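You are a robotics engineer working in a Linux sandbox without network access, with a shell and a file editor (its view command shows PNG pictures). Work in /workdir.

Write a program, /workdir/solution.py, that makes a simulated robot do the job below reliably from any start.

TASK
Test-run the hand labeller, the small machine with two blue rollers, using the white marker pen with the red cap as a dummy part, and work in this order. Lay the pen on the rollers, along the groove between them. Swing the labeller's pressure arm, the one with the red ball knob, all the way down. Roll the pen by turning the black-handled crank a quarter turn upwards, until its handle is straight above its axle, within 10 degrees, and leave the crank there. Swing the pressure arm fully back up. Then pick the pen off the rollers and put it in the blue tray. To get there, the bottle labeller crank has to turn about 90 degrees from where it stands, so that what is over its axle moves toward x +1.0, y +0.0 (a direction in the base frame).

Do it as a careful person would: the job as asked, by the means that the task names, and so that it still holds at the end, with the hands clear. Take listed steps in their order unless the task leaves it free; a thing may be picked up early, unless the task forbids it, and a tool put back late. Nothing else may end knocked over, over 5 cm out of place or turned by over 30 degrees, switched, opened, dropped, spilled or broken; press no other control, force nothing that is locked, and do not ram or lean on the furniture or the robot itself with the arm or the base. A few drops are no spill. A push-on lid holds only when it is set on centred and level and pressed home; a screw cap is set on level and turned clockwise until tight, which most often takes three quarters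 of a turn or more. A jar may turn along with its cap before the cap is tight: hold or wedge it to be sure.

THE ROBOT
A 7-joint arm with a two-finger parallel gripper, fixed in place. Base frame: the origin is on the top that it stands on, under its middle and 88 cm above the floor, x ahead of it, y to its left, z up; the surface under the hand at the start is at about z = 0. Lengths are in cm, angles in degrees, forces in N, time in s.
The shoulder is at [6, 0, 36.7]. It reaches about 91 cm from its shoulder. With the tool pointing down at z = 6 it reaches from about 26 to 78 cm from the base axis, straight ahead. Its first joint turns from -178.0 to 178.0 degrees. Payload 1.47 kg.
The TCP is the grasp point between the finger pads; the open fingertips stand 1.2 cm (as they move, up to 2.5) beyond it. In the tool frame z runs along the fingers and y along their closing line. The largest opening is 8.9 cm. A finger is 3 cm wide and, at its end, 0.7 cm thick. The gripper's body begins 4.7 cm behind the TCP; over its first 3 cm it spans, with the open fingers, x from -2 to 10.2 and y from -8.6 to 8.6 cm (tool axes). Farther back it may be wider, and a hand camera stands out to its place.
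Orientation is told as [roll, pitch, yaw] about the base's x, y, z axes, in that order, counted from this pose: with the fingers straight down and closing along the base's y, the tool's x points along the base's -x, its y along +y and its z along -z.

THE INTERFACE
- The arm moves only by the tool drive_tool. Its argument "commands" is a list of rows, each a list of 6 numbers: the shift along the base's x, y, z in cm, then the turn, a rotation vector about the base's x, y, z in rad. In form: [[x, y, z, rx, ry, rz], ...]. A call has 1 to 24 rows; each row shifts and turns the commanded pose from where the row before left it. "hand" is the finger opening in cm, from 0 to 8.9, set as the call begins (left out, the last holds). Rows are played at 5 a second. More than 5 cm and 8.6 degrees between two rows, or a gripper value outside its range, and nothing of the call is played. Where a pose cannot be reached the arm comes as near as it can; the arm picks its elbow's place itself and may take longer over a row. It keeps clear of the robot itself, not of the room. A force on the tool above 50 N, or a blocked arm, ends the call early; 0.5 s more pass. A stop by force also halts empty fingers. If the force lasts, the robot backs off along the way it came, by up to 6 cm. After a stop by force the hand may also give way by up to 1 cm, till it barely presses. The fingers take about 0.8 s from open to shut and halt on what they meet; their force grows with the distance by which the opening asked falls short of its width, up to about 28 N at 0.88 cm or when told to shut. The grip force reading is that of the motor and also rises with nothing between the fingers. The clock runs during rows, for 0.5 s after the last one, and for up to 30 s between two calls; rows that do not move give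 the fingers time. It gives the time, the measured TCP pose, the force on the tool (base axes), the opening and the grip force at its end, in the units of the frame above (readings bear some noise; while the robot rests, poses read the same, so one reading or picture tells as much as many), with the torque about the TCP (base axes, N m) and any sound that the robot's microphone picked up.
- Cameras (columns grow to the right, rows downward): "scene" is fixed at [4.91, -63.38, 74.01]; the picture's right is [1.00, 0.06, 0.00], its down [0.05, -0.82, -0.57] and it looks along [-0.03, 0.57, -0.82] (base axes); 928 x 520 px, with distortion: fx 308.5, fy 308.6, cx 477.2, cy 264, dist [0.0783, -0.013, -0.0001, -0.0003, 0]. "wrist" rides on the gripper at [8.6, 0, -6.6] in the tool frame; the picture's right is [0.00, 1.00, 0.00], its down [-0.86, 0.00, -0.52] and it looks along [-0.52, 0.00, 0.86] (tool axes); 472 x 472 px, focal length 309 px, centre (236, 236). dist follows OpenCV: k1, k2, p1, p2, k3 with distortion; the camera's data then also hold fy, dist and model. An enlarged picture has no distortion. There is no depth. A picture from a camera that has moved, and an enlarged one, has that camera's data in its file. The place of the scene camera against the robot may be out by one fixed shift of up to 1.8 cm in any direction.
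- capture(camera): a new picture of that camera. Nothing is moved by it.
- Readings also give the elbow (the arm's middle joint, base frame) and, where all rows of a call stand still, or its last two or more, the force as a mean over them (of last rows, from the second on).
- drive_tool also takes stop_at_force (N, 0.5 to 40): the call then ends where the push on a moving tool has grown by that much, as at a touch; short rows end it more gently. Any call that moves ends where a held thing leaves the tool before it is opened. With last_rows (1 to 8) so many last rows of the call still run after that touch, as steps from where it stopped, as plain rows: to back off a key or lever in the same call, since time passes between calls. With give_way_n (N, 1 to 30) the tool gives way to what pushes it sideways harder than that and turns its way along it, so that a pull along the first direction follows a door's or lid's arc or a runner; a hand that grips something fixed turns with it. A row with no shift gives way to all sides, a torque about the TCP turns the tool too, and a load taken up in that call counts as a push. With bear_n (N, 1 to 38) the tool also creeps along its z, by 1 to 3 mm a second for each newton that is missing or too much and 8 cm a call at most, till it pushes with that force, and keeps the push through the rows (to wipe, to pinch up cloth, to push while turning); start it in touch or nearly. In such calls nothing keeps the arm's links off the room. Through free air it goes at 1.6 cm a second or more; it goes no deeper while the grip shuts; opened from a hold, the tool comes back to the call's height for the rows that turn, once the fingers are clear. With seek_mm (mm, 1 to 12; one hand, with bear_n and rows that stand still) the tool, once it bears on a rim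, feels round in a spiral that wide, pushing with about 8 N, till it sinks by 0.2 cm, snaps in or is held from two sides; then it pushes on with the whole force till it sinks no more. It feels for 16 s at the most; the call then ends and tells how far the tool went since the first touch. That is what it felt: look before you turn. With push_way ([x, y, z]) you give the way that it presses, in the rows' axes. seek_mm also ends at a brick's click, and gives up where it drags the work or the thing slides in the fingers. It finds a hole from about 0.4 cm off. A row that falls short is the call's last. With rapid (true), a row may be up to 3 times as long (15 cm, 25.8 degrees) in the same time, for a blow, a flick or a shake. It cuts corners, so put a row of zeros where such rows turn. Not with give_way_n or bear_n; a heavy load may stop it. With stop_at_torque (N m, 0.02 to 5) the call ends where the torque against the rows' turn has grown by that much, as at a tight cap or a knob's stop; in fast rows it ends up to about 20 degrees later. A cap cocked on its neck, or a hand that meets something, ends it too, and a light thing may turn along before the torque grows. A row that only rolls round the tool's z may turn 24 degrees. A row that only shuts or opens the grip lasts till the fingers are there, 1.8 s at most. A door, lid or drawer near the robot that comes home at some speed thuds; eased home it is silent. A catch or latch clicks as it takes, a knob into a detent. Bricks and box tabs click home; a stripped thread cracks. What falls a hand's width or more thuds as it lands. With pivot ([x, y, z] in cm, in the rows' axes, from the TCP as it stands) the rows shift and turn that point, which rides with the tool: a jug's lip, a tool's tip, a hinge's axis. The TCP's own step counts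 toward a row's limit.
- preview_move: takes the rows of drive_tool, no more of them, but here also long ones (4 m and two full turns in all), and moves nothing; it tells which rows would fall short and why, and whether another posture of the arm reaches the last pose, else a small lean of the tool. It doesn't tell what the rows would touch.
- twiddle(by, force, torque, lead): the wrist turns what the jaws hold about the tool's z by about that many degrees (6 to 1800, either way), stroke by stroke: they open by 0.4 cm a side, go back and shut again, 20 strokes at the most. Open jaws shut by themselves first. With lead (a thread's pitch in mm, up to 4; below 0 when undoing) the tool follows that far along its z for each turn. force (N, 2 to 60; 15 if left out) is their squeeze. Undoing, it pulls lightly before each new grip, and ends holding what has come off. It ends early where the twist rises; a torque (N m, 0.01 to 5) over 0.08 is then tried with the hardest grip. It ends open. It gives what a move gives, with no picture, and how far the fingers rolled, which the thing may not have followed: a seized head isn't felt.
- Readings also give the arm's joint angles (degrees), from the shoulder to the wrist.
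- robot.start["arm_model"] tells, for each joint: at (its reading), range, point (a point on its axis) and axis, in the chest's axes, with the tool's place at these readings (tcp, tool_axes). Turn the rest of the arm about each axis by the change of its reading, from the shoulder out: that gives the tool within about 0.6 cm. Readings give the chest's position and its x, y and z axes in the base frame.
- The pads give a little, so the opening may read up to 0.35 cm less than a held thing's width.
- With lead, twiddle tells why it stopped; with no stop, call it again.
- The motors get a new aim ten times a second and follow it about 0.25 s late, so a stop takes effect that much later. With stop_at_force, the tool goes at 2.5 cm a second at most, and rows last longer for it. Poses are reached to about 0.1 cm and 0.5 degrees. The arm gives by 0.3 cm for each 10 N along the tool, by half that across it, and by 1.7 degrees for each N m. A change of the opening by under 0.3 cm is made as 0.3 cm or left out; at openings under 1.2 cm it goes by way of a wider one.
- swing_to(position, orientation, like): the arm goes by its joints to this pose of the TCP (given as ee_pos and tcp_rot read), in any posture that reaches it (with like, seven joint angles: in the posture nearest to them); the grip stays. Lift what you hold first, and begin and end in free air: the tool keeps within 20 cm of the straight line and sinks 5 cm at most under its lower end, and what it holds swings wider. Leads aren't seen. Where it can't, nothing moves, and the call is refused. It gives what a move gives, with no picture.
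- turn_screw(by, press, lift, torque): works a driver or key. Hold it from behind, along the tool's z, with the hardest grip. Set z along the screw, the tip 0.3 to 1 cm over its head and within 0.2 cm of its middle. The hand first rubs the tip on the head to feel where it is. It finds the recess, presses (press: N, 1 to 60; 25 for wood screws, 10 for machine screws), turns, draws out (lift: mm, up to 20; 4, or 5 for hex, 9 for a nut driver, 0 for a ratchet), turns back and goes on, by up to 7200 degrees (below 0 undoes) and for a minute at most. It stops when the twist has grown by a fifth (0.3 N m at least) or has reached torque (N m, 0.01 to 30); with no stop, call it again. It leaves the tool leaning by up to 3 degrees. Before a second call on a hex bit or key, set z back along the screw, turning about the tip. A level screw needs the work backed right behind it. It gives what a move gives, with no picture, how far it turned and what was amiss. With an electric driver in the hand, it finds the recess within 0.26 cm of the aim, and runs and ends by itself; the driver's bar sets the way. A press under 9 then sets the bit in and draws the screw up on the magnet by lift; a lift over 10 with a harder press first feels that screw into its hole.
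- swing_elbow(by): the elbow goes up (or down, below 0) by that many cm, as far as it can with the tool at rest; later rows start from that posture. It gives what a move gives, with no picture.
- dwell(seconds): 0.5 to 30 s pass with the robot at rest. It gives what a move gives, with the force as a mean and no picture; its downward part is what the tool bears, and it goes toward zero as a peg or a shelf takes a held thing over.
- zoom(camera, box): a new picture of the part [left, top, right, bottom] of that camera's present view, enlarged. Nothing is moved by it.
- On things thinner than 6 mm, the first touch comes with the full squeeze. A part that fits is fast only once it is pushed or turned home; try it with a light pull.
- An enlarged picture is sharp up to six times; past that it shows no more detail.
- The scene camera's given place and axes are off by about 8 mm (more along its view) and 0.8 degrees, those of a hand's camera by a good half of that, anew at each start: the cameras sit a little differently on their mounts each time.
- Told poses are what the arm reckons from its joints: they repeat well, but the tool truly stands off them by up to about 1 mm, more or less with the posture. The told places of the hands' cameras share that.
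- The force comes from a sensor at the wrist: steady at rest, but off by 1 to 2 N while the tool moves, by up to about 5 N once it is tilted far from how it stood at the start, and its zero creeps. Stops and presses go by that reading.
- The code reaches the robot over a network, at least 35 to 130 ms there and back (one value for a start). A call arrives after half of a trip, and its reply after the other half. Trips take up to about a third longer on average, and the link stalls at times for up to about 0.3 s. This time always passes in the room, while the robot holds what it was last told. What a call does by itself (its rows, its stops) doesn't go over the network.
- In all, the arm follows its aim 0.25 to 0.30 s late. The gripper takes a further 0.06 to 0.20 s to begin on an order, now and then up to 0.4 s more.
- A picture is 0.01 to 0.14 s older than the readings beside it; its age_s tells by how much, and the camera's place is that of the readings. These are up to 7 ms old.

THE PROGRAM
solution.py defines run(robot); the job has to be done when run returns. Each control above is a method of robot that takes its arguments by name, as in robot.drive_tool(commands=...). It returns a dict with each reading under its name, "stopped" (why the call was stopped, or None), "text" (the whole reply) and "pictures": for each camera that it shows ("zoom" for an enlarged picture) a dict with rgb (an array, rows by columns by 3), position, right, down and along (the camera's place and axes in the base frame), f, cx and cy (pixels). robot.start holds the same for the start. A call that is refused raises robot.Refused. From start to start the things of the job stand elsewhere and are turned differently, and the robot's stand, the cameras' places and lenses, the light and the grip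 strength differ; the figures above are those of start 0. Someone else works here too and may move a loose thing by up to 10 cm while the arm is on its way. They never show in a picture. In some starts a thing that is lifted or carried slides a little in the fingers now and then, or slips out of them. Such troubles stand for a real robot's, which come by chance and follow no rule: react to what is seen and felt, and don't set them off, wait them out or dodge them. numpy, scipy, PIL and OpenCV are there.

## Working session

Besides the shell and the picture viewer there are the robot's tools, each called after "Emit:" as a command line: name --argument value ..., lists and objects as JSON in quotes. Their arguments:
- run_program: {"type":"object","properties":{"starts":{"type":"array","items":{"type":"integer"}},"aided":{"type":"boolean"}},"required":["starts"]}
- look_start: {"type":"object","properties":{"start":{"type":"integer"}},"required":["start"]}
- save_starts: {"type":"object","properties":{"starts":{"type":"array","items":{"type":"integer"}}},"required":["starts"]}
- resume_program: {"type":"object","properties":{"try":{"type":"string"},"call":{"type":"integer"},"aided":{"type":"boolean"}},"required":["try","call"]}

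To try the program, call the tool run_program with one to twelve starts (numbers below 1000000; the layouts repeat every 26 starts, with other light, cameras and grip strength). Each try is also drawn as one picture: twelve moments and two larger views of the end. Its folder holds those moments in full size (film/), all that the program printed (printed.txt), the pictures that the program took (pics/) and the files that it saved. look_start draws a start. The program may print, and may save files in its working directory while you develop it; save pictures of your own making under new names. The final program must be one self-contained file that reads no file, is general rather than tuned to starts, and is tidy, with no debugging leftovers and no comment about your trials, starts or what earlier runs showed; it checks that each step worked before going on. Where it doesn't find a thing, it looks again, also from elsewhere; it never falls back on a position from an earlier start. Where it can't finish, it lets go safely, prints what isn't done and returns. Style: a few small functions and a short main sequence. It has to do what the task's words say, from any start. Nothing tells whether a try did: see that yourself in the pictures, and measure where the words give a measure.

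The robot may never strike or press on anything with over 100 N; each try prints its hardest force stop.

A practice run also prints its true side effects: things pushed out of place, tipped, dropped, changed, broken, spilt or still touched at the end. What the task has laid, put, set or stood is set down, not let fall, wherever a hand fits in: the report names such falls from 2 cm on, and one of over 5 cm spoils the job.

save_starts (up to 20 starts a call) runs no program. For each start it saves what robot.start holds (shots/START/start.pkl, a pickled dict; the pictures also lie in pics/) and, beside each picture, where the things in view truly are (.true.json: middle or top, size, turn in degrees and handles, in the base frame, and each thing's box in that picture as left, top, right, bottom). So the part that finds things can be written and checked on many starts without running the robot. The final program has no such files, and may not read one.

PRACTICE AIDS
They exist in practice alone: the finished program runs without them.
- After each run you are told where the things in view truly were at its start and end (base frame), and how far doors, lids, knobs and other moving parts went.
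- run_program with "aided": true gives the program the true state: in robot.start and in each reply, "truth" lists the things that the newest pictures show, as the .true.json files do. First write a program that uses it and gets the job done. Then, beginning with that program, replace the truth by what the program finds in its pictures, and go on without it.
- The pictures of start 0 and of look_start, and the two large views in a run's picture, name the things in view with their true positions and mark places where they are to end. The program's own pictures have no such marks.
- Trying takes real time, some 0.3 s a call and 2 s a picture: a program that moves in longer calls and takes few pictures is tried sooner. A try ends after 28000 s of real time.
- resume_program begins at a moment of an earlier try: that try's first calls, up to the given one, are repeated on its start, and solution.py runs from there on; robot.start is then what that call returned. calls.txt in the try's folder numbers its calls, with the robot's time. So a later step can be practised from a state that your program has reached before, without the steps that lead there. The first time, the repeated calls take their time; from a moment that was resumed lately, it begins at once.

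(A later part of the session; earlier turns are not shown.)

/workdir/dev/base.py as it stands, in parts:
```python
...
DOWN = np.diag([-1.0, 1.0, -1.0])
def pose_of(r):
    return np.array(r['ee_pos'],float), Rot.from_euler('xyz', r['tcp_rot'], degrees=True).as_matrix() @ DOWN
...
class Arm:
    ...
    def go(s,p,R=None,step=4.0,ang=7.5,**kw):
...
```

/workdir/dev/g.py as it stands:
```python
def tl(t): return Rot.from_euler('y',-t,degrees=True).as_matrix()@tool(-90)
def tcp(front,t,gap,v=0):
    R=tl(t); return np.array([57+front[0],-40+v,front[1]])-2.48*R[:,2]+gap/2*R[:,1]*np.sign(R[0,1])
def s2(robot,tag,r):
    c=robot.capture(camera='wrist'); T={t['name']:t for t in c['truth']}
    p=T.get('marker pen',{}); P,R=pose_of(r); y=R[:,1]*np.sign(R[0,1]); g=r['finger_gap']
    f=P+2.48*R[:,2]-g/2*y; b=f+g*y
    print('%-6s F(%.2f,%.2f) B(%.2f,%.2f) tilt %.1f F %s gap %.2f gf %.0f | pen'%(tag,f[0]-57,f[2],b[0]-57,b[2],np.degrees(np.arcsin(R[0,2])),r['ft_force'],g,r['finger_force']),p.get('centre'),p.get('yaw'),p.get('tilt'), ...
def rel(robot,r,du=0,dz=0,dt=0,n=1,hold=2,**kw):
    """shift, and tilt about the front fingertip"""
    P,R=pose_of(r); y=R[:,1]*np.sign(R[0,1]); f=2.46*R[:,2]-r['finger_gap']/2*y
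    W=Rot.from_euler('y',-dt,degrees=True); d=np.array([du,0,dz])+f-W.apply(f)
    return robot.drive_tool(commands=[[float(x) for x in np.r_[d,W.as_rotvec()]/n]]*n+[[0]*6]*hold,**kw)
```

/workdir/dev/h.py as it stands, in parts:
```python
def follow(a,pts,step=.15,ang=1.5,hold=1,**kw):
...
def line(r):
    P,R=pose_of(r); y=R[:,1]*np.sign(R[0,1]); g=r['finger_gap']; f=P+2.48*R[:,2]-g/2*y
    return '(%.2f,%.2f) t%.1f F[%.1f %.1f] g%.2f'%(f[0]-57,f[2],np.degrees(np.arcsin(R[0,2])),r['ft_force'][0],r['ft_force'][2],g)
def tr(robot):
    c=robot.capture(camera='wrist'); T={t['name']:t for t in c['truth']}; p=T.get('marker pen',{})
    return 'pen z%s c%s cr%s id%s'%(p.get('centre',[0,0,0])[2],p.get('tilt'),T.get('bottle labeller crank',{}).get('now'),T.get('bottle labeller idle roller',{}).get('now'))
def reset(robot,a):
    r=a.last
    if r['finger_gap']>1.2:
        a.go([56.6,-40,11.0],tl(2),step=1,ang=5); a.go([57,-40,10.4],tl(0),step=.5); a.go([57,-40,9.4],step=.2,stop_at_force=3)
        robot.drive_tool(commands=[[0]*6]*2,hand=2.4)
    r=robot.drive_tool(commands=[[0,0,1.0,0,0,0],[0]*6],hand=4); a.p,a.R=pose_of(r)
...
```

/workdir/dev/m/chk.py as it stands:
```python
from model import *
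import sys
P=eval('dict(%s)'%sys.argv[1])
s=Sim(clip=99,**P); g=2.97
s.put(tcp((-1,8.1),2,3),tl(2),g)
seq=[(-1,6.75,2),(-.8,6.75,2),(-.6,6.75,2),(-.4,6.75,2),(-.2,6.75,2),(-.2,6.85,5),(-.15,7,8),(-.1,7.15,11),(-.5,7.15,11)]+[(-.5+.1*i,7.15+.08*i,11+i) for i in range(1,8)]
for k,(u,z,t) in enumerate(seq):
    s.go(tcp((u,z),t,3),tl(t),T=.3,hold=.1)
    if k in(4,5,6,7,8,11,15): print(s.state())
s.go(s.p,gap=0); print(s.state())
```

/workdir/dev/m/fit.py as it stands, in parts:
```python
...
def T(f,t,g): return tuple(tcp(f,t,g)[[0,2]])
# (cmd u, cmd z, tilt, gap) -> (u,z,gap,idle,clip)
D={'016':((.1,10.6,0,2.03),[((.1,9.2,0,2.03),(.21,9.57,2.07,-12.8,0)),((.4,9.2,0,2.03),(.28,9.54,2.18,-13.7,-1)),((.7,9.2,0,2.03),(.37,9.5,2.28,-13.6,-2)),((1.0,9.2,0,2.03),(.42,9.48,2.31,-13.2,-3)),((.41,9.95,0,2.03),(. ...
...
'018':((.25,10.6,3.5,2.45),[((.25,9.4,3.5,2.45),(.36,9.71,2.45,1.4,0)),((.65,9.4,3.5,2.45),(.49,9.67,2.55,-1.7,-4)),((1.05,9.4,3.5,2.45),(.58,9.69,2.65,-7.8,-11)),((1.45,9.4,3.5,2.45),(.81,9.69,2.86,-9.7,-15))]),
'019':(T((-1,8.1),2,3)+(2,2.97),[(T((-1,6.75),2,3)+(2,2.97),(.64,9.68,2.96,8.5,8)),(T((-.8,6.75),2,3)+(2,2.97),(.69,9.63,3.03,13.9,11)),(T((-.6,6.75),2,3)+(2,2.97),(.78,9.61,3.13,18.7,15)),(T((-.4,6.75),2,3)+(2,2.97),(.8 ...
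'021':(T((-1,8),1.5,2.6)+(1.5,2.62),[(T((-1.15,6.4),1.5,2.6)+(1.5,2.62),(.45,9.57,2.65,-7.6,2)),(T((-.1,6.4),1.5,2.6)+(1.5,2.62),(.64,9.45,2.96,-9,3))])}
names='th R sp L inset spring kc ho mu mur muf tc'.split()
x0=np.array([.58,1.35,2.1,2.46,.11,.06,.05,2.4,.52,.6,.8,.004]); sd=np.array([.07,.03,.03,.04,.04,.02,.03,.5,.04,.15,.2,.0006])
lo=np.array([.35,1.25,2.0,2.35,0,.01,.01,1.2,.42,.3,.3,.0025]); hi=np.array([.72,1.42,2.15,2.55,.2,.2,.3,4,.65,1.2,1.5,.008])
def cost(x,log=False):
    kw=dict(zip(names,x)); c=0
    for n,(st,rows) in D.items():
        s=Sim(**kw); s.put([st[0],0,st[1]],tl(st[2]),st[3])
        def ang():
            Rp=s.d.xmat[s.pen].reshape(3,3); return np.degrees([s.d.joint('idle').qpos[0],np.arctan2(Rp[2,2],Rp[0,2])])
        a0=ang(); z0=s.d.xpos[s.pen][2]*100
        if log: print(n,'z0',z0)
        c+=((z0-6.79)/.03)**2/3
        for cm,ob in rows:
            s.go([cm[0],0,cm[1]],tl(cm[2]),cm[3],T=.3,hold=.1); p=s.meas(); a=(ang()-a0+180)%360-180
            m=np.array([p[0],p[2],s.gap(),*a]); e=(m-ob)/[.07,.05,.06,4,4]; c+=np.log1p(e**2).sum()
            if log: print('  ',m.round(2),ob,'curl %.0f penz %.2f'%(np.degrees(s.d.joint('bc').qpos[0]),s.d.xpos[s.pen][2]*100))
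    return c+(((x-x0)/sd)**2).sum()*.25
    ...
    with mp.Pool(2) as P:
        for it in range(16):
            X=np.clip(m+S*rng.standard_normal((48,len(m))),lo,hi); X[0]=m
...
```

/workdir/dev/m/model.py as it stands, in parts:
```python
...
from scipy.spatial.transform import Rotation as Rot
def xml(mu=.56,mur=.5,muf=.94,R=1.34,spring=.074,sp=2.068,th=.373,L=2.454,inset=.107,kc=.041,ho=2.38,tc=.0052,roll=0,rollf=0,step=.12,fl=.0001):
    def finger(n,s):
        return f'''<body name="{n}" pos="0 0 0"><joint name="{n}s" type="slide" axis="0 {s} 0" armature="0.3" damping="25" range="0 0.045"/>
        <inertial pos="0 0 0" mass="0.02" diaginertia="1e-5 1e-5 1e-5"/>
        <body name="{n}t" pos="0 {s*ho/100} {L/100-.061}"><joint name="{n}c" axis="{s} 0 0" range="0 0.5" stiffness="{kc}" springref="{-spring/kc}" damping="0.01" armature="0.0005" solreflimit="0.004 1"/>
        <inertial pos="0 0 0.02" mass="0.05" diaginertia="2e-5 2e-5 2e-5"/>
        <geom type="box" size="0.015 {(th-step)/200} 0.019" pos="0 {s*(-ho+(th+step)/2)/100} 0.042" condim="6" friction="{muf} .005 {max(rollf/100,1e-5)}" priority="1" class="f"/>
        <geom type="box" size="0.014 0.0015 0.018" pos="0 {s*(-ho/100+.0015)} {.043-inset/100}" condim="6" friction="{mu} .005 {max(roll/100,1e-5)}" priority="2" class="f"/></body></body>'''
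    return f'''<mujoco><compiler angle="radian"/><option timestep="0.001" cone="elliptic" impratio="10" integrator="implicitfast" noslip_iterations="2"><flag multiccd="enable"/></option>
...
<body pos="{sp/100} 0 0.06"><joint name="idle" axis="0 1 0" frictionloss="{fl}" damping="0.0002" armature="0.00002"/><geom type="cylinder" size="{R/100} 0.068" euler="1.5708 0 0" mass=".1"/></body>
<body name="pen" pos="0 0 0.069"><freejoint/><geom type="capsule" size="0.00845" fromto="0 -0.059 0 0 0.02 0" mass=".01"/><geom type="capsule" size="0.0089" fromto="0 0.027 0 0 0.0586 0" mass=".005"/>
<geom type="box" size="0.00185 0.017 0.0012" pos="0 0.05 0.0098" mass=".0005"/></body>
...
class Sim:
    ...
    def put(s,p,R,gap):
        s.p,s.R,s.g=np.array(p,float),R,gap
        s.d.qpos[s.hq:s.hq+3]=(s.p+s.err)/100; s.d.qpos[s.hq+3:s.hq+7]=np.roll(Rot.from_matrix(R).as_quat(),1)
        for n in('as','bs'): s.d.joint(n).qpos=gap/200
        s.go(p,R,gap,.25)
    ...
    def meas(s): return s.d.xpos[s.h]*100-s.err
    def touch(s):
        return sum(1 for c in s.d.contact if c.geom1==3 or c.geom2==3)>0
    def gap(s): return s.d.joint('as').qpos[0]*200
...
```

```bash
cd /workdir; cat >> dev/h.py <<'E'
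def ftip(r):
    P,R=pose_of(r); y=R[:,1]*np.sign(R[0,1]); f=P+2.48*R[:,2]-r['finger_gap']/2*y
    return np.array([f[0]-57,f[2]])
def attempt2(robot,a,g=3.0,t0=2,e=(0,0),push=10,press=4.5,log=False):
    def to(u,z,t,**kw):
        r=follow(a,[(tcp((u,z),t,g),tl(t))],**kw); return r,-r['ft_force'][0],r['ft_force'][2]
    out=[]; u,z=-1.25+e[0],6.9+e[1]
    a.go(tcp((u,8.2),t0,g),tl(t0),hand=g)
    r,fu,fz=to(u,z,t0,step=.3)
    for i in range(3):
        if abs(fz-press)<1.2: break
        z-=np.clip(.06*(press-fz),-.3,.3); r,fu,fz=to(u,z,t0)
    out.append(line(r))
    u+=.4; r,fu,fz=to(u,z,t0)
    for i in range(6):
        if fu>push-1.5: break
        u+=min(.3,.055*(push-fu)); r,fu,fz=to(u,z,t0)
    out.append(line(r)+(' '+tr(robot) if log else ''))
    o=ftip(r)-[-.66,7.02]
    z=7.0+o[1]; t=8; r,fu,fz=to(u,z,t); out.append(line(r))
    ok=False
    for i in range(9):
        f=np.hypot(fu,fz); ph=np.arctan2(fz,fu)
        if f<1.2: break
        k=.04*(5-f); up=.15 if ph<np.radians(38) else .03
        u+=up*np.sin(ph)+k*np.cos(ph); z+=up*np.cos(ph)-k*np.sin(ph); t+=2.5
        r,fu,fz=to(u,z,t); out.append(line(r))
    r,fu,fz=to(-.1+o[0],7.35+o[1],8,ang=3); out.append('low '+line(r))
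    if np.hypot(fu,fz)<2:
        a.last=r=robot.drive_tool(commands=[[0]*6]*2,hand=0)
    print('OK  ' if 1.4<r['finger_gap']<2 else 'FAIL',g,t0,e,push,press,' | '.join(out[:3]+['n%d'%i]+out[-3:]),'close %.2f'%r['finger_gap'])
    a.p,a.R=pose_of(r)
    if r['finger_gap']>2: r['finger_gap']=0
    reset(robot,a)
E
cat dev/base.py dev/g.py dev/h.py > solution.py; cat >> solution.py <<'E'
def run(robot):
    r=robot.dwell(seconds=0.5); robot.start.update(r); a=Arm(robot)
    for kw in (dict(),dict(e=(.2,.15)),dict(e=(-.25,-.15)),dict(t0=1),dict(t0=3),dict(t0=4),dict(t0=7),dict(g=3.3),dict(g=2.7),dict(push=6),dict(push=14),dict(press=8),dict(press=2.5)):
        attempt2(robot,a,**kw)
E
```

```text
(no output)
```

Emit:
resume_program --try "008_start0" --call 63 --aided true

```text
start 0: the program ran to its end; ended at 411 s after 234 calls; force stops 0; side effects: labeller idler was changed; picture: runs/027_start0/film.png
truly, at the start (base frame, cm): marker pen middle [40.2, -47.2, 0.9], turned -12.0 degrees; bottle labeller rollers top [57.0, -40.0, 6.7], turned -90.0 degrees; bottle labeller pressure arm middle [64.2, -40.0, 20.6], turned to -0.0 degrees (shut 0.0, open 85.0); bottle labeller crank middle [54.0, -43.8, 6.0], turned to 90.0 degrees (shut 0.0, open 360.0); catch tray middle [6.2, -68.1, 2.5], turned 158.0 degrees; bottle cap middle [28.0, -30.0, 9.3], turned -61.0 degrees; bottle cap middle [20.0, -21.0, 9.3], turned 155.0 degrees; pill bottle middle [20.0, -39.0, 4.9], turned -40.0 degrees; vial crimper lever middle [52.8, -17.4, 30.0], turned to -0.0 degrees (shut 0.0, open 70.0); pill bottle middle [28.0, -30.0, 4.9], turned -61.0 degrees
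truly, at the end (base frame, cm): marker pen middle [57.0, -40.4, 6.6], turned 90.0 degrees; bottle labeller rollers top [57.0, -40.0, 6.7], turned -90.0 degrees; bottle labeller pressure arm middle [64.2, -40.0, 20.6], turned to -0.0 degrees (shut 0.0, open 85.0); bottle labeller crank middle [54.9, -43.8, 6.9], turned to 178.0 degrees (shut 0.0, open 360.0); catch tray middle [6.2, -68.1, 2.5], turned 158.0 degrees; bottle labeller idle roller middle [59.1, -40.0, 6.0], turned to -667.2 degrees (shut 0.0, open 360.0); label roll middle [71.5, -40.0, 5.0], turned 144.0 degrees; desiccant canister middle [36.0, -25.4, 1.0], turned 16.0 degrees; vial crimper ram middle [54.5, -11.0, 16.6], slid to -0.0 (shut 0.0, open 4.5); syrup filler stroke dial middle [70.5, -66.9, 9.0], turned to 90.0 degrees (shut 0.0, open 180.0); desiccant canister middle [36.1, -20.9, 1.0], turned -162.0 degrees; bottle cap middle [28.0, -30.0, 9.3], turned -61.0 degrees; pill bottle middle [28.0, -30.0, 4.9], turned -61.0 degrees; desiccant canister middle [35.8, -16.5, 1.0], turned -107.0 degrees; pill bottle middle [20.0, -39.0, 4.9], turned -40.0 degrees; bottle cap middle [20.0, -21.0, 9.3], turned 155.0 degrees
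truly, parts that move: bottle labeller pressure arm turns from 0 (shut) to 85 (open) degrees: -0 at the start, -0 to -0 on the way, -0 at the end; bottle labeller crank turns from 0 (shut) to 360 (open) degrees: 90 at the start, 90 to 178.3 on the way, 178 at the end; vial crimper lever turns from 0 (shut) to 70 (open) degrees: -0 at the start, -0 to -0 on the way, -0 at the end; bottle labeller idle roller turns from 0 (shut) to 360 (open) degrees: -72.8 at the start, -684.8 to -72.7 on the way, -667.2 at the end; syrup filler stroke dial turns from 0 (shut) to 180 (open) degrees: 90 at the start, 90 to 90 on the way, 90 at the end; vial crimper ram slides from 0 (shut) to 45 (open) mm: -0 at the start, -0 to -0 on the way, -0 at the end
 low (-0.01,7.49) t8.1 F[0.0 2.2] g2.99 close 2.99
FAIL 3.0 3 (0, 0) 10 4.5 (-1.11,7.22) t3.0 F[0.3 3.9] g2.99 | (-0.63,7.02) t2.1 F[-9.4 5.7] g3.16 | (-0.64,7.01) t7.1 F[-9.0 4.6] g3.16 | n8 | (0.01,8.12) t27.6 F[-3.5 3.5] g3.03 | (0.02,8.11) t30.1 F[-4.2 4.1] g3.03 | low (-0.44,7.43) t7.5 F[-5.8 4.1] g3.09 close 3.09
FAIL 3.0 4 (0, 0) 10 4.5 (-1.17,7.24) t4.0 F[-0.1 4.6] g2.96 | (-0.67,7.01) t3.1 F[-9.5 6.0] g3.16 | (-0.67,7.03) t7.1 F[-8.2 4.4] g3.13 | n8 | (-0.08,8.00) t27.4 F[-3.6 3.2] g3.03 | (-0.02,8.07) t30.0 F[-4.5 4.2] g3.03 | low (-0.37,7.46) t7.6 F[-4.8 3.8] g3.03 close 3.03
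FAIL 3.0 7 (0, 0) 10 4.5 (-1.08,7.22) t6.9 F[-1.5 4.9] g2.96 | (-0.70,7.05) t6.2 F[-9.2 7.7] g3.13 | (-0.69,7.06) t7.0 F[-7.2 4.9] g3.09 | n8 | (-0.06,8.07) t27.5 F[-5.0 4.2] g2.99 | (-0.03,8.11) t30.1 F[-4.1 3.5] g2.99 | low (-0.50,7.39) t7.5 F[-5.7 2.6] g3.03 close 3.03
FAIL 3.3 2 (0, 0) 10 4.5 (-1.26,7.19) t2.0 F[-0.9 4.2] g3.37 | (-0.72,6.99) t1.9 F[-10.7 6.4] g3.43 | (-0.69,7.03) t7.2 F[-7.2 5.3] g3.47 | n8 | (-0.12,7.93) t27.6 F[-4.4 3.7] g3.40 | (-0.03,8.03) t30.3 F[-4.2 3.8] g3.40 | low (-0.56,7.31) t7.6 F[-5.3 2.7] g3.43 close 3.43
FAIL 2.7 2 (0, 0) 10 4.5 (-1.24,7.23) t2.1 F[-1.5 5.4] g2.75 | (-0.55,7.12) t1.6 F[-9.1 8.3] g2.92 | (-0.57,7.15) t7.4 F[-7.1 3.9] g2.86 | n8 | (0.09,8.03) t28.2 F[-2.8 4.6] g2.75 | (0.10,8.07) t30.4 F[-3.7 4.5] g2.75 | low (0.06,7.87) t8.3 F[-2.0 7.5] g2.75 close 2.75
OK   3.0 2 (0, 0) 6 4.5 (-1.17,7.25) t2.1 F[-0.7 3.8] g2.99 | (-0.69,7.08) t1.6 F[-7.1 5.7] g3.13 | (-0.68,7.09) t7.7 F[-4.3 1.7] g3.03 | n8 | (-0.11,7.89) t25.4 F[-3.7 2.8] g2.99 | (0.13,7.94) t27.8 F[-0.6 0.2] g2.96 | low (-0.04,7.44) t8.2 F[-0.4 0.1] g2.96 close 1.67
FAIL 3.0 2 (0, 0) 14 4.5 (-1.14,7.21) t2.2 F[-1.3 5.0] g2.96 | (-0.62,7.03) t1.8 F[-14.6 8.8] g3.16 | (-0.61,7.03) t6.7 F[-10.2 6.0] g3.13 | n8 | (-0.09,7.66) t27.6 F[-3.6 3.5] g2.99 | (-0.06,7.66) t30.4 F[-4.8 4.6] g2.99 | low (-0.05,7.50) t7.9 F[-3.7 4.9] g2.99 close 2.99
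OK   3.0 2 (0, 0) 10 8 (-1.09,7.21) t2.3 F[-0.6 7.4] g3.03 | (-0.66,6.97) t1.8 F[-10.5 8.2] g3.26 | (-0.62,7.00) t7.4 F[-7.6 4.5] g3.16 | n5 | (-0.30,7.54) t17.6 F[-4.0 2.7] g3.09 | (0.07,7.57) t20.5 F[-0.6 0.3] g2.99 | low (-0.15,7.33) t8.2 F[-0.4 0.6] g2.99 close 1.67
FAIL 3.0 2 (0, 0) 10 2.5 (-1.21,7.21) t2.0 F[0.4 2.8] g3.03 | (-0.66,7.17) t1.7 F[-9.1 4.5] g3.16 | (-0.59,7.27) t7.1 F[-8.3 5.2] g3.16 | n8 | (-0.37,7.41) t27.6 F[-4.0 3.7] g3.09 | (-0.36,7.44) t30.0 F[-3.0 2.7] g3.09 | low (-0.04,7.56) t8.0 F[-1.3 1.1] g3.03 close 0.00
```

```bash
cd /workdir; cat runs/027*/printed.txt | head -5
```

```text
FAIL 3.0 2 (0, 0) 10 4.5 (-1.10,7.20) t2.1 F[-0.9 4.6] g2.96 | (-0.65,7.05) t1.6 F[-11.4 6.8] g3.16 | (-0.63,7.06) t7.2 F[-8.4 4.3] g3.09 | n8 | (0.01,8.12) t27.9 F[-3.3 2.9] g2.96 | (0.01,8.10) t30.4 F[-3.8 4.6] g2.99 | low (-0.42,7.47) t7.4 F[-6.6 4.3] g3.03 close 3.03
OK   3.0 2 (0.2, 0.15) 10 4.5 (-0.94,7.20) t2.3 F[-0.5 4.4] g2.96 | (-0.63,7.06) t1.8 F[-11.9 6.3] g3.20 | (-0.02,7.04) t8.1 F[-0.3 -0.4] g2.96 | n0 | (-0.63,7.06) t1.8 F[-11.9 6.3] g3.20 | (-0.02,7.04) t8.1 F[-0.3 -0.4] g2.96 | low (-0.03,7.34) t8.1 F[-0.1 -0.3] g2.96 close 1.63
FAIL 3.0 2 (-0.25, -0.15) 10 4.5 (-1.43,7.24) t1.9 F[-0.3 4.5] g3.03 | (-0.69,7.01) t1.7 F[-9.5 7.2] g3.23 | (-0.65,7.04) t7.3 F[-7.9 4.3] g3.16 | n8 | (-0.09,8.02) t27.6 F[-3.8 3.7] g3.09 | (0.03,8.14) t30.3 F[-2.8 2.8] g3.09 | low (-0.45,7.42) t7.6 F[-3.9 2.1] g3.09 close 3.09
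FAIL 3.0 1 (0, 0) 10 4.5 (-1.07,7.23) t1.3 F[-0.6 4.7] g2.99 | (-0.63,7.05) t1.7 F[-12.7 8.3] g3.13 | (-0.60,7.08) t7.5 F[-5.3 3.5] g3.09 | n6 | (-0.15,7.61) t20.2 F[-4.4 3.1] g3.09 | (0.13,7.74) t22.8 F[-0.1 0.5] g2.99 | low (-0.01,7.49) t8.1 F[0.0 2.2] g2.99 close 2.99
FAIL 3.0 3 (0, 0) 10 4.5 (-1.11,7.22) t3.0 F[0.3 3.9] g2.99 | (-0.63,7.02) t2.1 F[-9.4 5.7] g3.16 | (-0.64,7.01) t7.1 F[-9.0 4.6] g3.16 | n8 | (0.01,8.12) t27.6 F[-3.5 3.5] g3.03 | (0.02,8.11) t30.1 F[-4.2 4.1] g3.03 | low (-0.44,7.43) t7.5 F[-5.8 4.1] g3.09 close 3.09
```

```bash
cd /workdir/dev/m; python - <<'E'
s=open('model.py').read()
s=s.replace("roll=0,rollf=0,step=.12,fl=.0001):","roll=0,rollf=0,step=.12,fl=.0001,pr=.1):")
s=s.replace('''<geom type="capsule" size="0.00845" fromto="0 -0.059 0 0 0.02 0" mass=".01"/><geom type="capsule" size="0.0089" fromto="0 0.027 0 0 0.0586 0" mass=".005"/>''',
'''<geom type="capsule" size="0.00845" fromto="0 -0.059 0 0 0.02 0" mass=".01" condim="6" friction="{mur} .005 {pr/100}"/><geom type="capsule" size="0.0089" fromto="0 0.027 0 0 0.0586 0" mass=".005" condim="6" friction="{mur} .005 {pr/100}"/>''')
s=s.replace(''' condim="6" friction="{muf} .005 {max(rollf/100,1e-5)}"''',''' condim="3" friction="{muf}"''').replace(''' condim="6" friction="{mu} .005 {max(roll/100,1e-5)}"''',''' condim="3" friction="{mu}"''')
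open('model.py','w').write(s)
E
for p in "pr=.03" "pr=.05" "pr=.1" "pr=.2"; do echo $p; python chk.py $p; done
```

```text
pr=.03
tcp [ 0.9  -0.1   9.55] F [-9.2  2.3  7.9] gap 3.28 curl -0 -0 pen [ 0.12 -0.03  6.98] clip 131 idle 27 crank 0.0
tcp [ 0.72 -0.1   9.54] F [-8.2  1.2  4.9] gap 3.20 curl -0 -0 pen [ 0.08 -0.03  6.88] clip 128 idle 22 crank 0.0
tcp [ 0.94 -0.    9.61] F [-0.6 -0.1 -0.5] gap 2.97 curl -0 -0 pen [ 0.57 -0.01  7.63] clip -133 idle 129 crank 0.0
tcp [0.88 0.01 9.85] F [-0.2  0.2 -0.1] gap 2.97 curl -0 -0 pen [ 0.64 -0.01  7.7 ] clip -134 idle 133 crank 0.0
tcp [0.52 0.01 9.89] F [0.1 0.2 0.3] gap 2.97 curl -0 -0 pen [ 0.35 -0.02  7.39] clip -134 idle 115 crank 0.0
tcp [ 0.63  0.   10.14] F [-0.3  0.  -0.1] gap 2.97 curl -0 -0 pen [ 0.59 -0.03  7.65] clip -130 idle 133 crank 0.0
tcp [ 0.84  0.   10.52] F [-0.2  0.  -0.1] gap 2.97 curl -0 -0 pen [ 0.99 -0.03  7.94] clip -133 idle 152 crank 0.0
tcp [ 0.86  0.   10.52] F [-0.   0.  -0.1] gap 1.52 curl -0 -0 pen [ 1.62 -0.02  8.17] clip -139 idle 187 crank 0.0
pr=.05
tcp [ 0.9  -0.1   9.56] F [-9.4  2.4  8.1] gap 3.27 curl -0 -0 pen [ 0.12 -0.03  6.98] clip 129 idle 26 crank 0.0
tcp [ 0.72 -0.1   9.54] F [-8.2  1.3  4.9] gap 3.21 curl -0 -0 pen [ 0.07 -0.03  6.88] clip 128 idle 22 crank 0.0
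tcp [ 0.92 -0.01  9.6 ] F [-0.7 -0.2 -0.6] gap 2.97 curl -0 -0 pen [ 0.55 -0.01  7.61] clip -140 idle 127 crank 0.0
tcp [0.88 0.01 9.85] F [-0.2  0.2 -0.1] gap 2.97 curl -0 -0 pen [ 0.64 -0.01  7.7 ] clip -134 idle 138 crank 0.0
tcp [0.52 0.01 9.89] F [0.1 0.2 0.3] gap 2.97 curl -0 -0 pen [ 0.35 -0.02  7.39] clip -134 idle 121 crank 0.0
tcp [ 0.63  0.   10.14] F [-0.3  0.  -0.1] gap 2.97 curl -0 -0 pen [ 0.59 -0.02  7.65] clip -130 idle 138 crank 0.0
tcp [ 0.84  0.   10.52] F [-0.2  0.  -0.1] gap 2.97 curl -0 -0 pen [ 0.99 -0.02  7.93] clip -132 idle 158 crank 0.0
tcp [ 0.86  0.   10.52] F [-0.   0.  -0.1] gap 1.52 curl -0 -0 pen [ 1.62 -0.02  8.17] clip -140 idle 189 crank 0.0
pr=.1
tcp [ 0.89 -0.1   9.58] F [-9.9  2.7  8.7] gap 3.23 curl -0 -0 pen [ 0.11 -0.03  6.95] clip 124 idle 23 crank 0.0
tcp [ 0.72 -0.11  9.53] F [-8.1  1.1  4.8] gap 3.22 curl -0 -0 pen [ 0.07 -0.03  6.87] clip 127 idle 21 crank 0.0
tcp [ 0.55 -0.11  9.61] F [-8.4  0.6  3. ] gap 3.13 curl -0 -0 pen [ 0.08 -0.04  6.9 ] clip 128 idle 22 crank 0.0
tcp [ 0.5  -0.12  9.85] F [-7.8  0.5  3.2] gap 3.11 curl -0 -0 pen [ 0.18 -0.05  7.1 ] clip 131 idle 30 crank 0.0
tcp [0.51 0.01 9.88] F [0.1 0.1 0.2] gap 2.97 curl -0 -0 pen [0.34 0.01 7.39] clip -175 idle 91 crank 0.0
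tcp [ 0.63 -0.   10.14] F [-0.3  0.  -0.1] gap 2.97 curl -0 -0 pen [0.59 0.   7.65] clip -171 idle 109 crank 0.0
tcp [ 0.84  0.   10.52] F [-0.2  0.  -0.1] gap 2.97 curl -0 -0 pen [0.99 0.01 7.93] clip -173 idle 128 crank 0.0
tcp [ 0.86 -0.   10.53] F [-0. -0. -0.] gap 1.52 curl -0 -0 pen [1.62 0.01 8.17] clip 175 idle 148 crank 0.0
pr=.2
tcp [ 0.87 -0.09  9.62] F [-10.7   3.1   9.6] gap 3.18 curl -0 1 pen [ 0.07 -0.02  6.85] clip 110 idle 15 crank -0.0
tcp [ 0.71 -0.1   9.56] F [-8.8  1.5  5.5] gap 3.17 curl -0 -0 pen [ 0.03 -0.02  6.77] clip 114 idle 13 crank -0.0
tcp [ 0.55 -0.1   9.61] F [-8.5  0.8  3.1] gap 3.14 curl -0 -0 pen [ 0.02 -0.03  6.75] clip 113 idle 12 crank -0.0
tcp [ 0.48 -0.1   9.85] F [-8.3  0.9  3.4] gap 3.13 curl -0 -0 pen [ 0.07 -0.02  6.87] clip 109 idle 15 crank -0.0
tcp [ 0.38 -0.09  9.89] F [-2.3 -0.7  1.1] gap 3.02 curl -0 -0 pen [ 0.05 -0.01  6.89] clip 108 idle 15 crank -0.0
tcp [ 0.42 -0.08 10.19] F [-4.9  0.3  2.5] gap 3.06 curl -0 -0 pen [ 0.14 -0.01  7.04] clip 100 idle 19 crank -0.0
tcp [ 0.57 -0.08 10.67] F [-7.5  1.5  5.4] gap 3.08 curl -0 -0 pen [ 0.34 -0.    7.33] clip 88 idle 28 crank -0.0
tcp [ 1.16 -0.1  11.26] F [-0.8  1.1 10.1] gap 0.10 curl 2 -0 pen [ 1.95 -0.02  8.17] clip 40 idle 78 crank -0.0
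```

```bash
cd /workdir/dev/m; python - <<'E'
s=open('fit.py').read()
s=s.replace("(T((-.1,7.15),11,3)+(11,2.97),(.54,9.96,3.09,32.2,18))]),","""(T((-.1,7.15),11,3)+(11,2.97),(.54,9.96,3.09,32.2,18)),(T((-.5,7.15),11,3)+(11,2.97),(.42,9.94,2.99,30,18))]+
 [(T((-.5+.1*i,7.15+.08*i),11+i,3)+(11+i,2.97),M(f,t,g)+(g,d,c)) for i,(f,t,g,d,c) in enumerate((((-.55,7.31),11.7,2.99,32,16),((-.5,7.41),12.7,3.03,34.6,15),((-.45,7.45),13.5,3.03,36.1,14),((-.33,7.65),14.6,3.03,40.7,10),((-.22,7.78),15.4,3.03,43.7,7),((-.18,7.82),16.5,3.03,45.2,6)),1)]),
'027':(T((-1.25,8.2),7,3)+(7,2.97),[(T((-1.25,6.9),7,3)+(7,2.97),M((-1.08,7.22),6.9,2.96)+(2.96,0,0)),(T((-.3,6.8),7,3)+(7,2.97),M((-.7,7.05),6.2,3.13)+(3.13,None,None)),(T((-.3,7.03),8,3)+(8,2.97),M((-.69,7.06),7,3.09)+(3.09,None,None)),(T((-.25,7.35),14,3)+(14,2.97),(None,)*5),(T((-.05,7.7),20,3)+(20,2.97),(None,)*5),(T((.15,8.0),28,3)+(28,2.97),M((-.06,8.07),27.5,2.99)+(2.99,None,None))]),""")
s=s.replace("# (cmd u","def M(f,t,g): return T(f,t,g)\n# (cmd u")
s=s.replace("names='th R sp L inset spring kc ho mu mur muf tc'.split()","names='th R sp L inset spring kc ho mu mur muf tc pr step'.split()")
s=s.replace("x0=np.array([.58,1.35,2.1,2.46,.11,.06,.05,2.4,.52,.6,.8,.004]); sd=np.array([.07,.03,.03,.04,.04,.02,.03,.5,.04,.15,.2,.0006])","x0=np.array([.45,1.34,2.08,2.455,.11,.074,.045,2.4,.55,.55,.9,.005,.14,.08]); sd=np.array([.08,.025,.025,.04,.04,.02,.03,.4,.04,.15,.2,.0006,.04,.05])")
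s=s.replace(".3,.3,.0025])",".3,.3,.0025,.02,.005])").replace("1.2,1.5,.008])","1.2,1.5,.008,.4,.25])")
s=s.replace("e=(m-ob)/[.07,.05,.06,4,4]; c+=np.log1p(e**2).sum()","e=(m-np.array(ob,float))/[.07,.05,.06,4,4]; c+=np.nansum(np.log1p(e**2))")
s=s.replace("range(16)","range(22)")
open('fit.py','w').write(s)
E
time timeout 570 python fit.py
```

```text
0 189.7 157.2 [0.436, 1.346, 2.073, 2.456, 0.11, 0.089, 0.052, 2.243, 0.532, 0.497, 0.896, 0.005, 0.162, 0.119]
3 111.9 118.6 [0.412, 1.33, 2.051, 2.454, 0.105, 0.105, 0.055, 2.041, 0.55, 0.508, 0.986, 0.005, 0.199, 0.13]
6 102.2 109.5 [0.467, 1.322, 2.046, 2.462, 0.092, 0.093, 0.023, 2.232, 0.515, 0.516, 1.036, 0.005, 0.209, 0.144]
9 101.6 107.5 [0.46, 1.326, 2.048, 2.476, 0.096, 0.114, 0.037, 2.464, 0.539, 0.56, 0.963, 0.005, 0.226, 0.162]
12 99.3 104.1 [0.488, 1.321, 2.052, 2.473, 0.11, 0.11, 0.072, 2.517, 0.546, 0.54, 1.071, 0.005, 0.197, 0.184]
real	9m30.011s
user	0m0.575s
sys	0m0.045s
```

```bash
cd /workdir/dev/m; pkill -f fit.py; python - <<'E'
s=open('model.py').read()
import re
s=re.sub(r"def xml\(.*?\):","def xml(mu=.546,mur=.54,muf=1.05,R=1.322,spring=.108,sp=2.05,th=.48,L=2.473,inset=.105,kc=.06,ho=2.5,tc=.005,step=.17,fl=.0001,pr=.2):",s,1)
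open('model.py','w').write(s)
from fit import *
import time; t=time.time()
print(cost(np.array([0.48, 1.322, 2.05, 2.473, 0.105, 0.108, 0.06, 2.5, 0.546, 0.54, 1.05, 0.005, 0.2, 0.17]),True),time.time()-t)
E
```

```text
016 z0 6.786805049398333
   [  0.27   9.59   2.02 -11.04  -1.71] (0.21, 9.57, 2.07, -12.8, 0) curl 2 penz 6.77
   [  0.34   9.49   2.09 -15.22  -2.93] (0.28, 9.54, 2.18, -13.7, -1) curl 4 penz 6.74
   [  0.41   9.46   2.17 -15.28  -2.28] (0.37, 9.5, 2.28, -13.6, -2) curl 5 penz 6.73
   [  0.44   9.46   2.22 -14.28  -0.98] (0.42, 9.48, 2.31, -13.2, -3) curl 5 penz 6.74
   [ 0.37  9.92  2.03 10.62  4.95] (0.45, 10.01, 2.01, 10.5, -5) curl -0 penz 6.79
017 z0 6.786805049398333
   [0.55 9.68 2.99 1.07 0.52] (0.49, 9.71, 2.96, 1.1, 1) curl -0 penz 6.79
   [0.68 9.65 3.01 6.84 3.52] (0.62, 9.68, 2.99, 6.6, 5) curl -0 penz 6.80
   [0.73 9.64 3.05 9.71 5.98] (0.67, 9.65, 3.03, 11.6, 9) curl -0 penz 6.83
   [ 0.79  9.62  3.1  12.68 10.13] (0.76, 9.6, 3.13, 16.5, 14) curl -0 penz 6.88
   [ 0.84  9.59  3.17 15.12 14.38] (0.84, 9.56, 3.16, 26.8, 22) curl -0 penz 6.90
018 z0 6.786805049398333
   [ 0.37  9.7   2.46 -0.75  0.09] (0.36, 9.71, 2.45, 1.4, 0) curl -0 penz 6.77
   [ 0.49  9.66  2.55 -1.13 -0.26] (0.49, 9.67, 2.55, -1.7, -4) curl 1 penz 6.76
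   [ 0.6   9.62  2.67 -2.49 -1.04] (0.58, 9.69, 2.65, -7.8, -11) curl 3 penz 6.72
   [ 0.7   9.58  2.78 -3.71 -1.61] (0.81, 9.69, 2.86, -9.7, -15) curl 4 penz 6.69
019 z0 6.786805049398333
   [0.63 9.68 3.   3.9  1.53] (0.64, 9.68, 2.96, 8.5, 8) curl -0 penz 6.79
   [0.73 9.65 3.03 8.42 4.07] (0.69, 9.63, 3.03, 13.9, 11) curl -0 penz 6.81
   [ 0.78  9.64  3.08 11.17  7.52] (0.78, 9.61, 3.13, 18.7, 15) curl -0 penz 6.85
   [ 0.83  9.61  3.13 14.4  12.22] (0.83, 9.57, 3.2, 25, 20) curl -0 penz 6.90
   [ 0.86  9.57  3.19 17.3  18.05] (0.85, 9.57, 3.2, 26.1, 21) curl -0 penz 6.92
   [ 0.72  9.6   3.15 18.15 21.3 ] (0.68, 9.6, 3.13, 26.7, 23) curl -0 penz 6.92
   [ 0.58  9.68  3.13 19.88 23.44] (0.58, 9.71, 3.09, 27.5, 22) curl -0 penz 6.96
   [ 0.49  9.86  3.12 24.14 23.57] (0.54, 9.96, 3.09, 32.2, 18) curl -0 penz 7.07
   [ 0.39  9.9   3.01 25.9  24.81] (0.42, 9.94, 2.99, 30, 18) curl -0 penz 7.12
   [ 0.4   9.97  3.02 27.99 24.49] (np.float64(0.411025609395389), np.float64(10.041639576899966), 2.99, 32, 16) curl -0 penz 7.17
   [ 0.42 10.08  3.03 30.8  23.53] (np.float64(0.4327162472829358), np.float64(10.162392668580273), 3.03, 34.6, 15) curl -0 penz 7.25
   [ 0.45 10.19  3.04 34.05 22.61] (np.float64(0.44419592703983457), np.float64(10.215147128827935), 3.03, 36.1, 14) curl -0 penz 7.33
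   [ 0.49 10.31  3.05 37.81 21.82] (np.float64(0.5109473848372645), np.float64(10.431803820533606), 3.03, 40.7, 10) curl -0 penz 7.43
   [ 0.55 10.43  3.05 42.07 21.21] (np.float64(0.582025366047391), np.float64(10.573274120493108), 3.03, 43.7, 7) curl -0 penz 7.52
   [ 0.61 10.55  3.05 46.78 20.57] (np.float64(0.5682538434595843), np.float64(10.628156189699562), 3.03, 45.2, 6) curl -0 penz 7.63
027 z0 6.786805049398333
   [ 0.07  9.9   2.97  0.08 -0.06] (np.float64(0.09134150574565458), np.float64(9.859840729460302), 2.96, 0, 0) curl -0 penz 6.79
   [ 0.6   9.66  3.12 -0.65 -0.14] (np.float64(0.5880078564657368), np.float64(9.684513382331266), 3.13, None, None) curl -0 penz 6.76
   [ 0.53  9.7   3.09 -1.33 -1.44] (np.float64(0.541247832641077), np.float64(9.709802591631432), 3.09, None, None) curl -0 penz 6.75
   [ 0.37 10.12  3.05  4.34 -9.09] (None, None, None, None, None) curl -0 penz 6.96
   [  0.31  10.58   3.03  12.15 -18.77] (None, None, None, None, None) curl -0 penz 7.23
   [  0.16  10.98   3.    20.09 -26.91] (np.float64(0.12094463477855721), np.float64(10.960101043068367), 2.99, None, None) curl -0 penz 7.47
021 z0 6.786805049398333
   [  0.46   9.6    2.64 -10.51  -1.55] (0.45, 9.57, 2.65, -7.6, 2) curl 4 penz 6.77
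   [  0.69   9.49   2.83 -13.23  -1.54] (0.64, 9.45, 2.96, -9, 3) curl 7 penz 6.74
98.32470464865594 1.6052772998809814<stdin>:3: DeprecationWarning: 'count' is passed as positional argument
```

```bash
cd /workdir/dev/m; cat > shim.py <<'E'
import model, numpy as np
from scipy.spatial.transform import Rotation as Rot
O=np.array([57,-40,0.]); DOWN=np.diag([-1.,1,-1])
class Fake:
    def __init__(s,seed=None,**kw):
        s.s=model.Sim(**kw); s.s.put([0,0,11.5],model.tl(2),3.0); s.start=s.read(); s.rng=np.random.default_rng(seed); s.noise=0 if seed is None else .025; s.n=np.zeros(3)
    def read(s):
        S=s.s; R=S.d.xmat[S.h].reshape(3,3)
        return dict(stopped=None,text='',ee_pos=(S.meas()+O).round(2).tolist(),tcp_rot=Rot.from_matrix(R@DOWN).as_euler('xyz',degrees=True).tolist(),ft_force=(-S.F).round(1).tolist(),finger_gap=S.gap(),finger_force=0)
    def drive_tool(s,commands,hand=None,**kw):
        S=s.s; c=np.array(commands,float); i=0
        while i<len(c):
            j=i
            while j<len(c) and np.allclose(c[j],c[i]): j+=1
            d=c[i]*(j-i); n=s.rng.standard_normal(3)*s.noise if abs(d).max()>0 else s.n
            S.go(S.p+d[:3]+n-s.n,Rot.from_rotvec(d[3:]).as_matrix()@S.R,hand,T=min(.12*(j-i),.6) if abs(d).max()>0 or hand is not None else .02,hold=.08); s.n=n; i=j
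        return s.read()
    def m(s):
        d=s.s.d; tip=d.body('at').xpos+d.body('at').xmat.reshape(3,3)@[0,-.025,.061-.001]; pen=d.xpos[s.s.pen]
        al=np.degrees(np.arctan2(tip[2]-pen[2],pen[0]-tip[0])); ph=np.degrees(np.arctan2(pen[2]-.06,.0205-pen[0]))
        return ph-al
    def tr(s):
        d=s.s.d
        return 'm %.0f penz %.2f idle %.0f curl %.0f%s'%(s.m(),d.xpos[s.s.pen][2]*100,np.degrees(d.joint('idle').qpos[0]),np.degrees(d.joint('bc').qpos[0]),' CHR' if s.s.touch() else '')
E
cat > ex.py <<'E'
from shim import *
exec(open('../base.py').read()+open('../g.py').read()+open('../h.py').read())
class H:
    def __init__(s,robot,g,t,u=-1.25,z=8.2,v=0):
        s.r=robot; s.a=Arm(robot); s.g,s.t,s.u,s.z,s.v=g,t,u,z,v; s.a.go(tcp((u,z),t,g,v),tl(t),hand=g)
    def mv(s,du=0,dz=0,dt=0,dg=0,dv=0,**kw):
        s.u+=du; s.z+=dz; s.t+=dt; s.g+=dg; s.v+=dv
        if dg: kw['hand']=s.g
        s.last=r=follow(s.a,[(tcp((s.u,s.z),s.t,s.g,s.v),tl(s.t))],**kw); s.fu,s.fz=-r['ft_force'][0],r['ft_force'][2]
    def press(s,f):
        for i in range(4):
            if abs(s.fz-f)<1: break
            s.mv(dz=-np.clip(.06*(f-s.fz),-.3,.3))
    def push(s,f):
        for i in range(7):
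            if abs(s.fu-f)<.8: break
            s.mv(du=np.clip(.055*(f-s.fu),-.3,.3))
    def log(s,tag): print('  ',tag,line(s.last),s.r.tr() if hasattr(s.r,'tr') else tr(s.r))
if __name__=='__main__':
    print('S1'); h=H(Fake(),3,2); h.mv(dz=-1.3); h.press(4.5); h.log('press'); h.push(3); h.log('3'); h.push(10); h.log('10'); h.mv(dt=5,dz=.2); h.push(5); h.log('tilt'); h.mv(dv=-1.5); h.log('slide')
    for g in (2.7,3,3.3):
      for t in (0,1.5):
        print('S2',g,t); h=H(Fake(),g,t); h.mv(dz=-1.3); h.press(9); h.log('press'); h.push(3); h.log('3')
        for i in range(2): h.mv(dt=2,dz=.15); h.push(3); h.log('tilt')
    for g in (2.4,2.7):
        print('S3',g); h=H(Fake(),g,1.5); h.mv(dz=-1.3); h.press(4.5); h.log('press'); h.push(4); h.log('4')
        for i in range(3): h.mv(dg=.32); h.push(4); h.log('open')
E
python ex.py
```

```text
S1
   press (-1.17,7.27) t1.7 F[-1.2 5.4] g3.02 m -6 penz 6.79 idle 2 curl -0
   3 (-1.16,7.27) t1.5 F[-2.8 6.1] g3.06 m -6 penz 6.79 idle 2 curl -0
   10 (-0.68,7.06) t1.6 F[-9.9 6.7] g3.20 m 3 penz 6.88 idle 24 curl -0 CHR
   tilt (-0.67,7.10) t6.5 F[-5.5 2.3] g3.11 m 5 penz 6.92 idle 26 curl -0
   slide (-0.61,7.00) t6.5 F[-4.7 1.2] g3.09 m 34 penz 7.14 idle 35 curl -0
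S2 2.7 0
   press (-0.96,7.17) t0.0 F[-0.5 9.1] g2.71 m -7 penz 6.77 idle -5 curl 3
   3 (-0.78,7.06) t0.1 F[-2.3 8.4] g2.71 m -5 penz 6.78 idle -7 curl 6 CHR
   tilt (-0.73,7.03) t2.0 F[-2.2 6.0] g2.74 m -5 penz 6.78 idle 1 curl 5
   tilt (-0.68,7.10) t4.0 F[-2.4 4.8] g2.77 m 15 penz 7.02 idle 26 curl -0
S2 2.7 1.5
   press (-1.16,7.27) t1.0 F[-2.9 9.2] g2.76 m -5 penz 6.79 idle 2 curl -0
   3 (-1.16,7.27) t1.0 F[-2.9 9.2] g2.76 m -5 penz 6.79 idle 2 curl -0
   tilt (-1.16,7.28) t3.0 F[-2.9 7.4] g2.75 m -6 penz 6.79 idle 2 curl -0
   tilt (-1.16,7.30) t5.1 F[-2.9 5.6] g2.75 m -7 penz 6.79 idle 2 curl -0
S2 3 0
   press (-0.89,7.13) t0.3 F[0.7 8.8] g3.03 m -7 penz 6.77 idle -3 curl 4
   3 (-0.87,7.12) t0.4 F[-3.1 10.6] g3.04 m -6 penz 6.78 idle -3 curl 4 CHR
   tilt (-0.73,7.03) t1.9 F[-2.8 7.0] g3.06 m -0 penz 6.82 idle 4 curl 4
   tilt (-0.70,7.03) t3.7 F[-2.5 4.6] g3.06 m 20 penz 7.02 idle 25 curl -0
S2 3 1.5
   press (-1.17,7.26) t1.0 F[-2.9 9.1] g3.06 m -5 penz 6.79 idle 2 curl -0
   3 (-1.17,7.26) t1.0 F[-2.9 9.1] g3.06 m -5 penz 6.79 idle 2 curl -0
   tilt (-1.16,7.28) t3.0 F[-2.9 7.3] g3.05 m -6 penz 6.79 idle 2 curl -0
   tilt (-1.16,7.29) t5.1 F[-2.9 5.5] g3.05 m -7 penz 6.79 idle 2 curl -0
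S2 3.3 0
   press (-0.98,7.18) t0.6 F[-0.4 8.3] g3.35 m -6 penz 6.79 idle 12 curl -0 CHR
   3 (-0.98,7.18) t0.6 F[-3.6 9.9] g3.35 m -6 penz 6.79 idle 13 curl -0 CHR
   tilt (-0.73,7.03) t1.7 F[-2.9 5.0] g3.35 m -5 penz 6.77 idle 12 curl -0 CHR
   tilt (-0.72,7.04) t3.7 F[-2.7 2.9] g3.35 m -6 penz 6.77 idle 12 curl -0
S2 3.3 1.5
   press (-1.16,7.26) t0.9 F[-2.8 9.0] g3.36 m -5 penz 6.79 idle 2 curl -0
   3 (-1.16,7.26) t0.9 F[-2.8 9.0] g3.36 m -5 penz 6.79 idle 2 curl -0
   tilt (-1.16,7.28) t3.0 F[-2.8 7.3] g3.35 m -6 penz 6.79 idle 2 curl -0
   tilt (-1.16,7.29) t5.1 F[-2.8 5.5] g3.35 m -7 penz 6.79 idle 2 curl -0
S3 2.4
   press (-1.17,7.26) t1.3 F[-1.2 5.4] g2.42 m -5 penz 6.79 idle 2 curl -0
   4 (-0.70,7.09) t1.3 F[-3.6 4.2] g2.45 m -10 penz 6.78 idle 2 curl 4
   open (-0.68,7.14) t1.3 F[-3.7 4.8] g2.77 m 1 penz 6.91 idle 21 curl 3
   open (-0.69,7.11) t1.4 F[-3.2 4.2] g3.13 m 6 penz 6.93 idle 49 curl -0 CHR
   open (-0.74,7.04) t1.7 F[-4.5 4.0] g3.40 m -6 penz 6.77 idle 49 curl -0 CHR
S3 2.7
   press (-1.16,7.26) t1.2 F[-1.2 5.3] g2.72 m -5 penz 6.79 idle 2 curl -0
   4 (-0.62,7.22) t1.3 F[-3.7 6.1] g2.77 m -14 penz 6.83 idle 25 curl 0
   open (-0.67,7.11) t1.4 F[-3.7 4.6] g3.11 m -9 penz 6.80 idle 38 curl -0 CHR
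   open (-0.73,7.04) t1.7 F[-3.9 3.6] g3.37 m -6 penz 6.77 idle 37 curl -0 CHR
   open (-0.75,7.04) t2.3 F[-3.7 3.8] g3.65 m -6 penz 6.77 idle 37 curl -0 CHR
```

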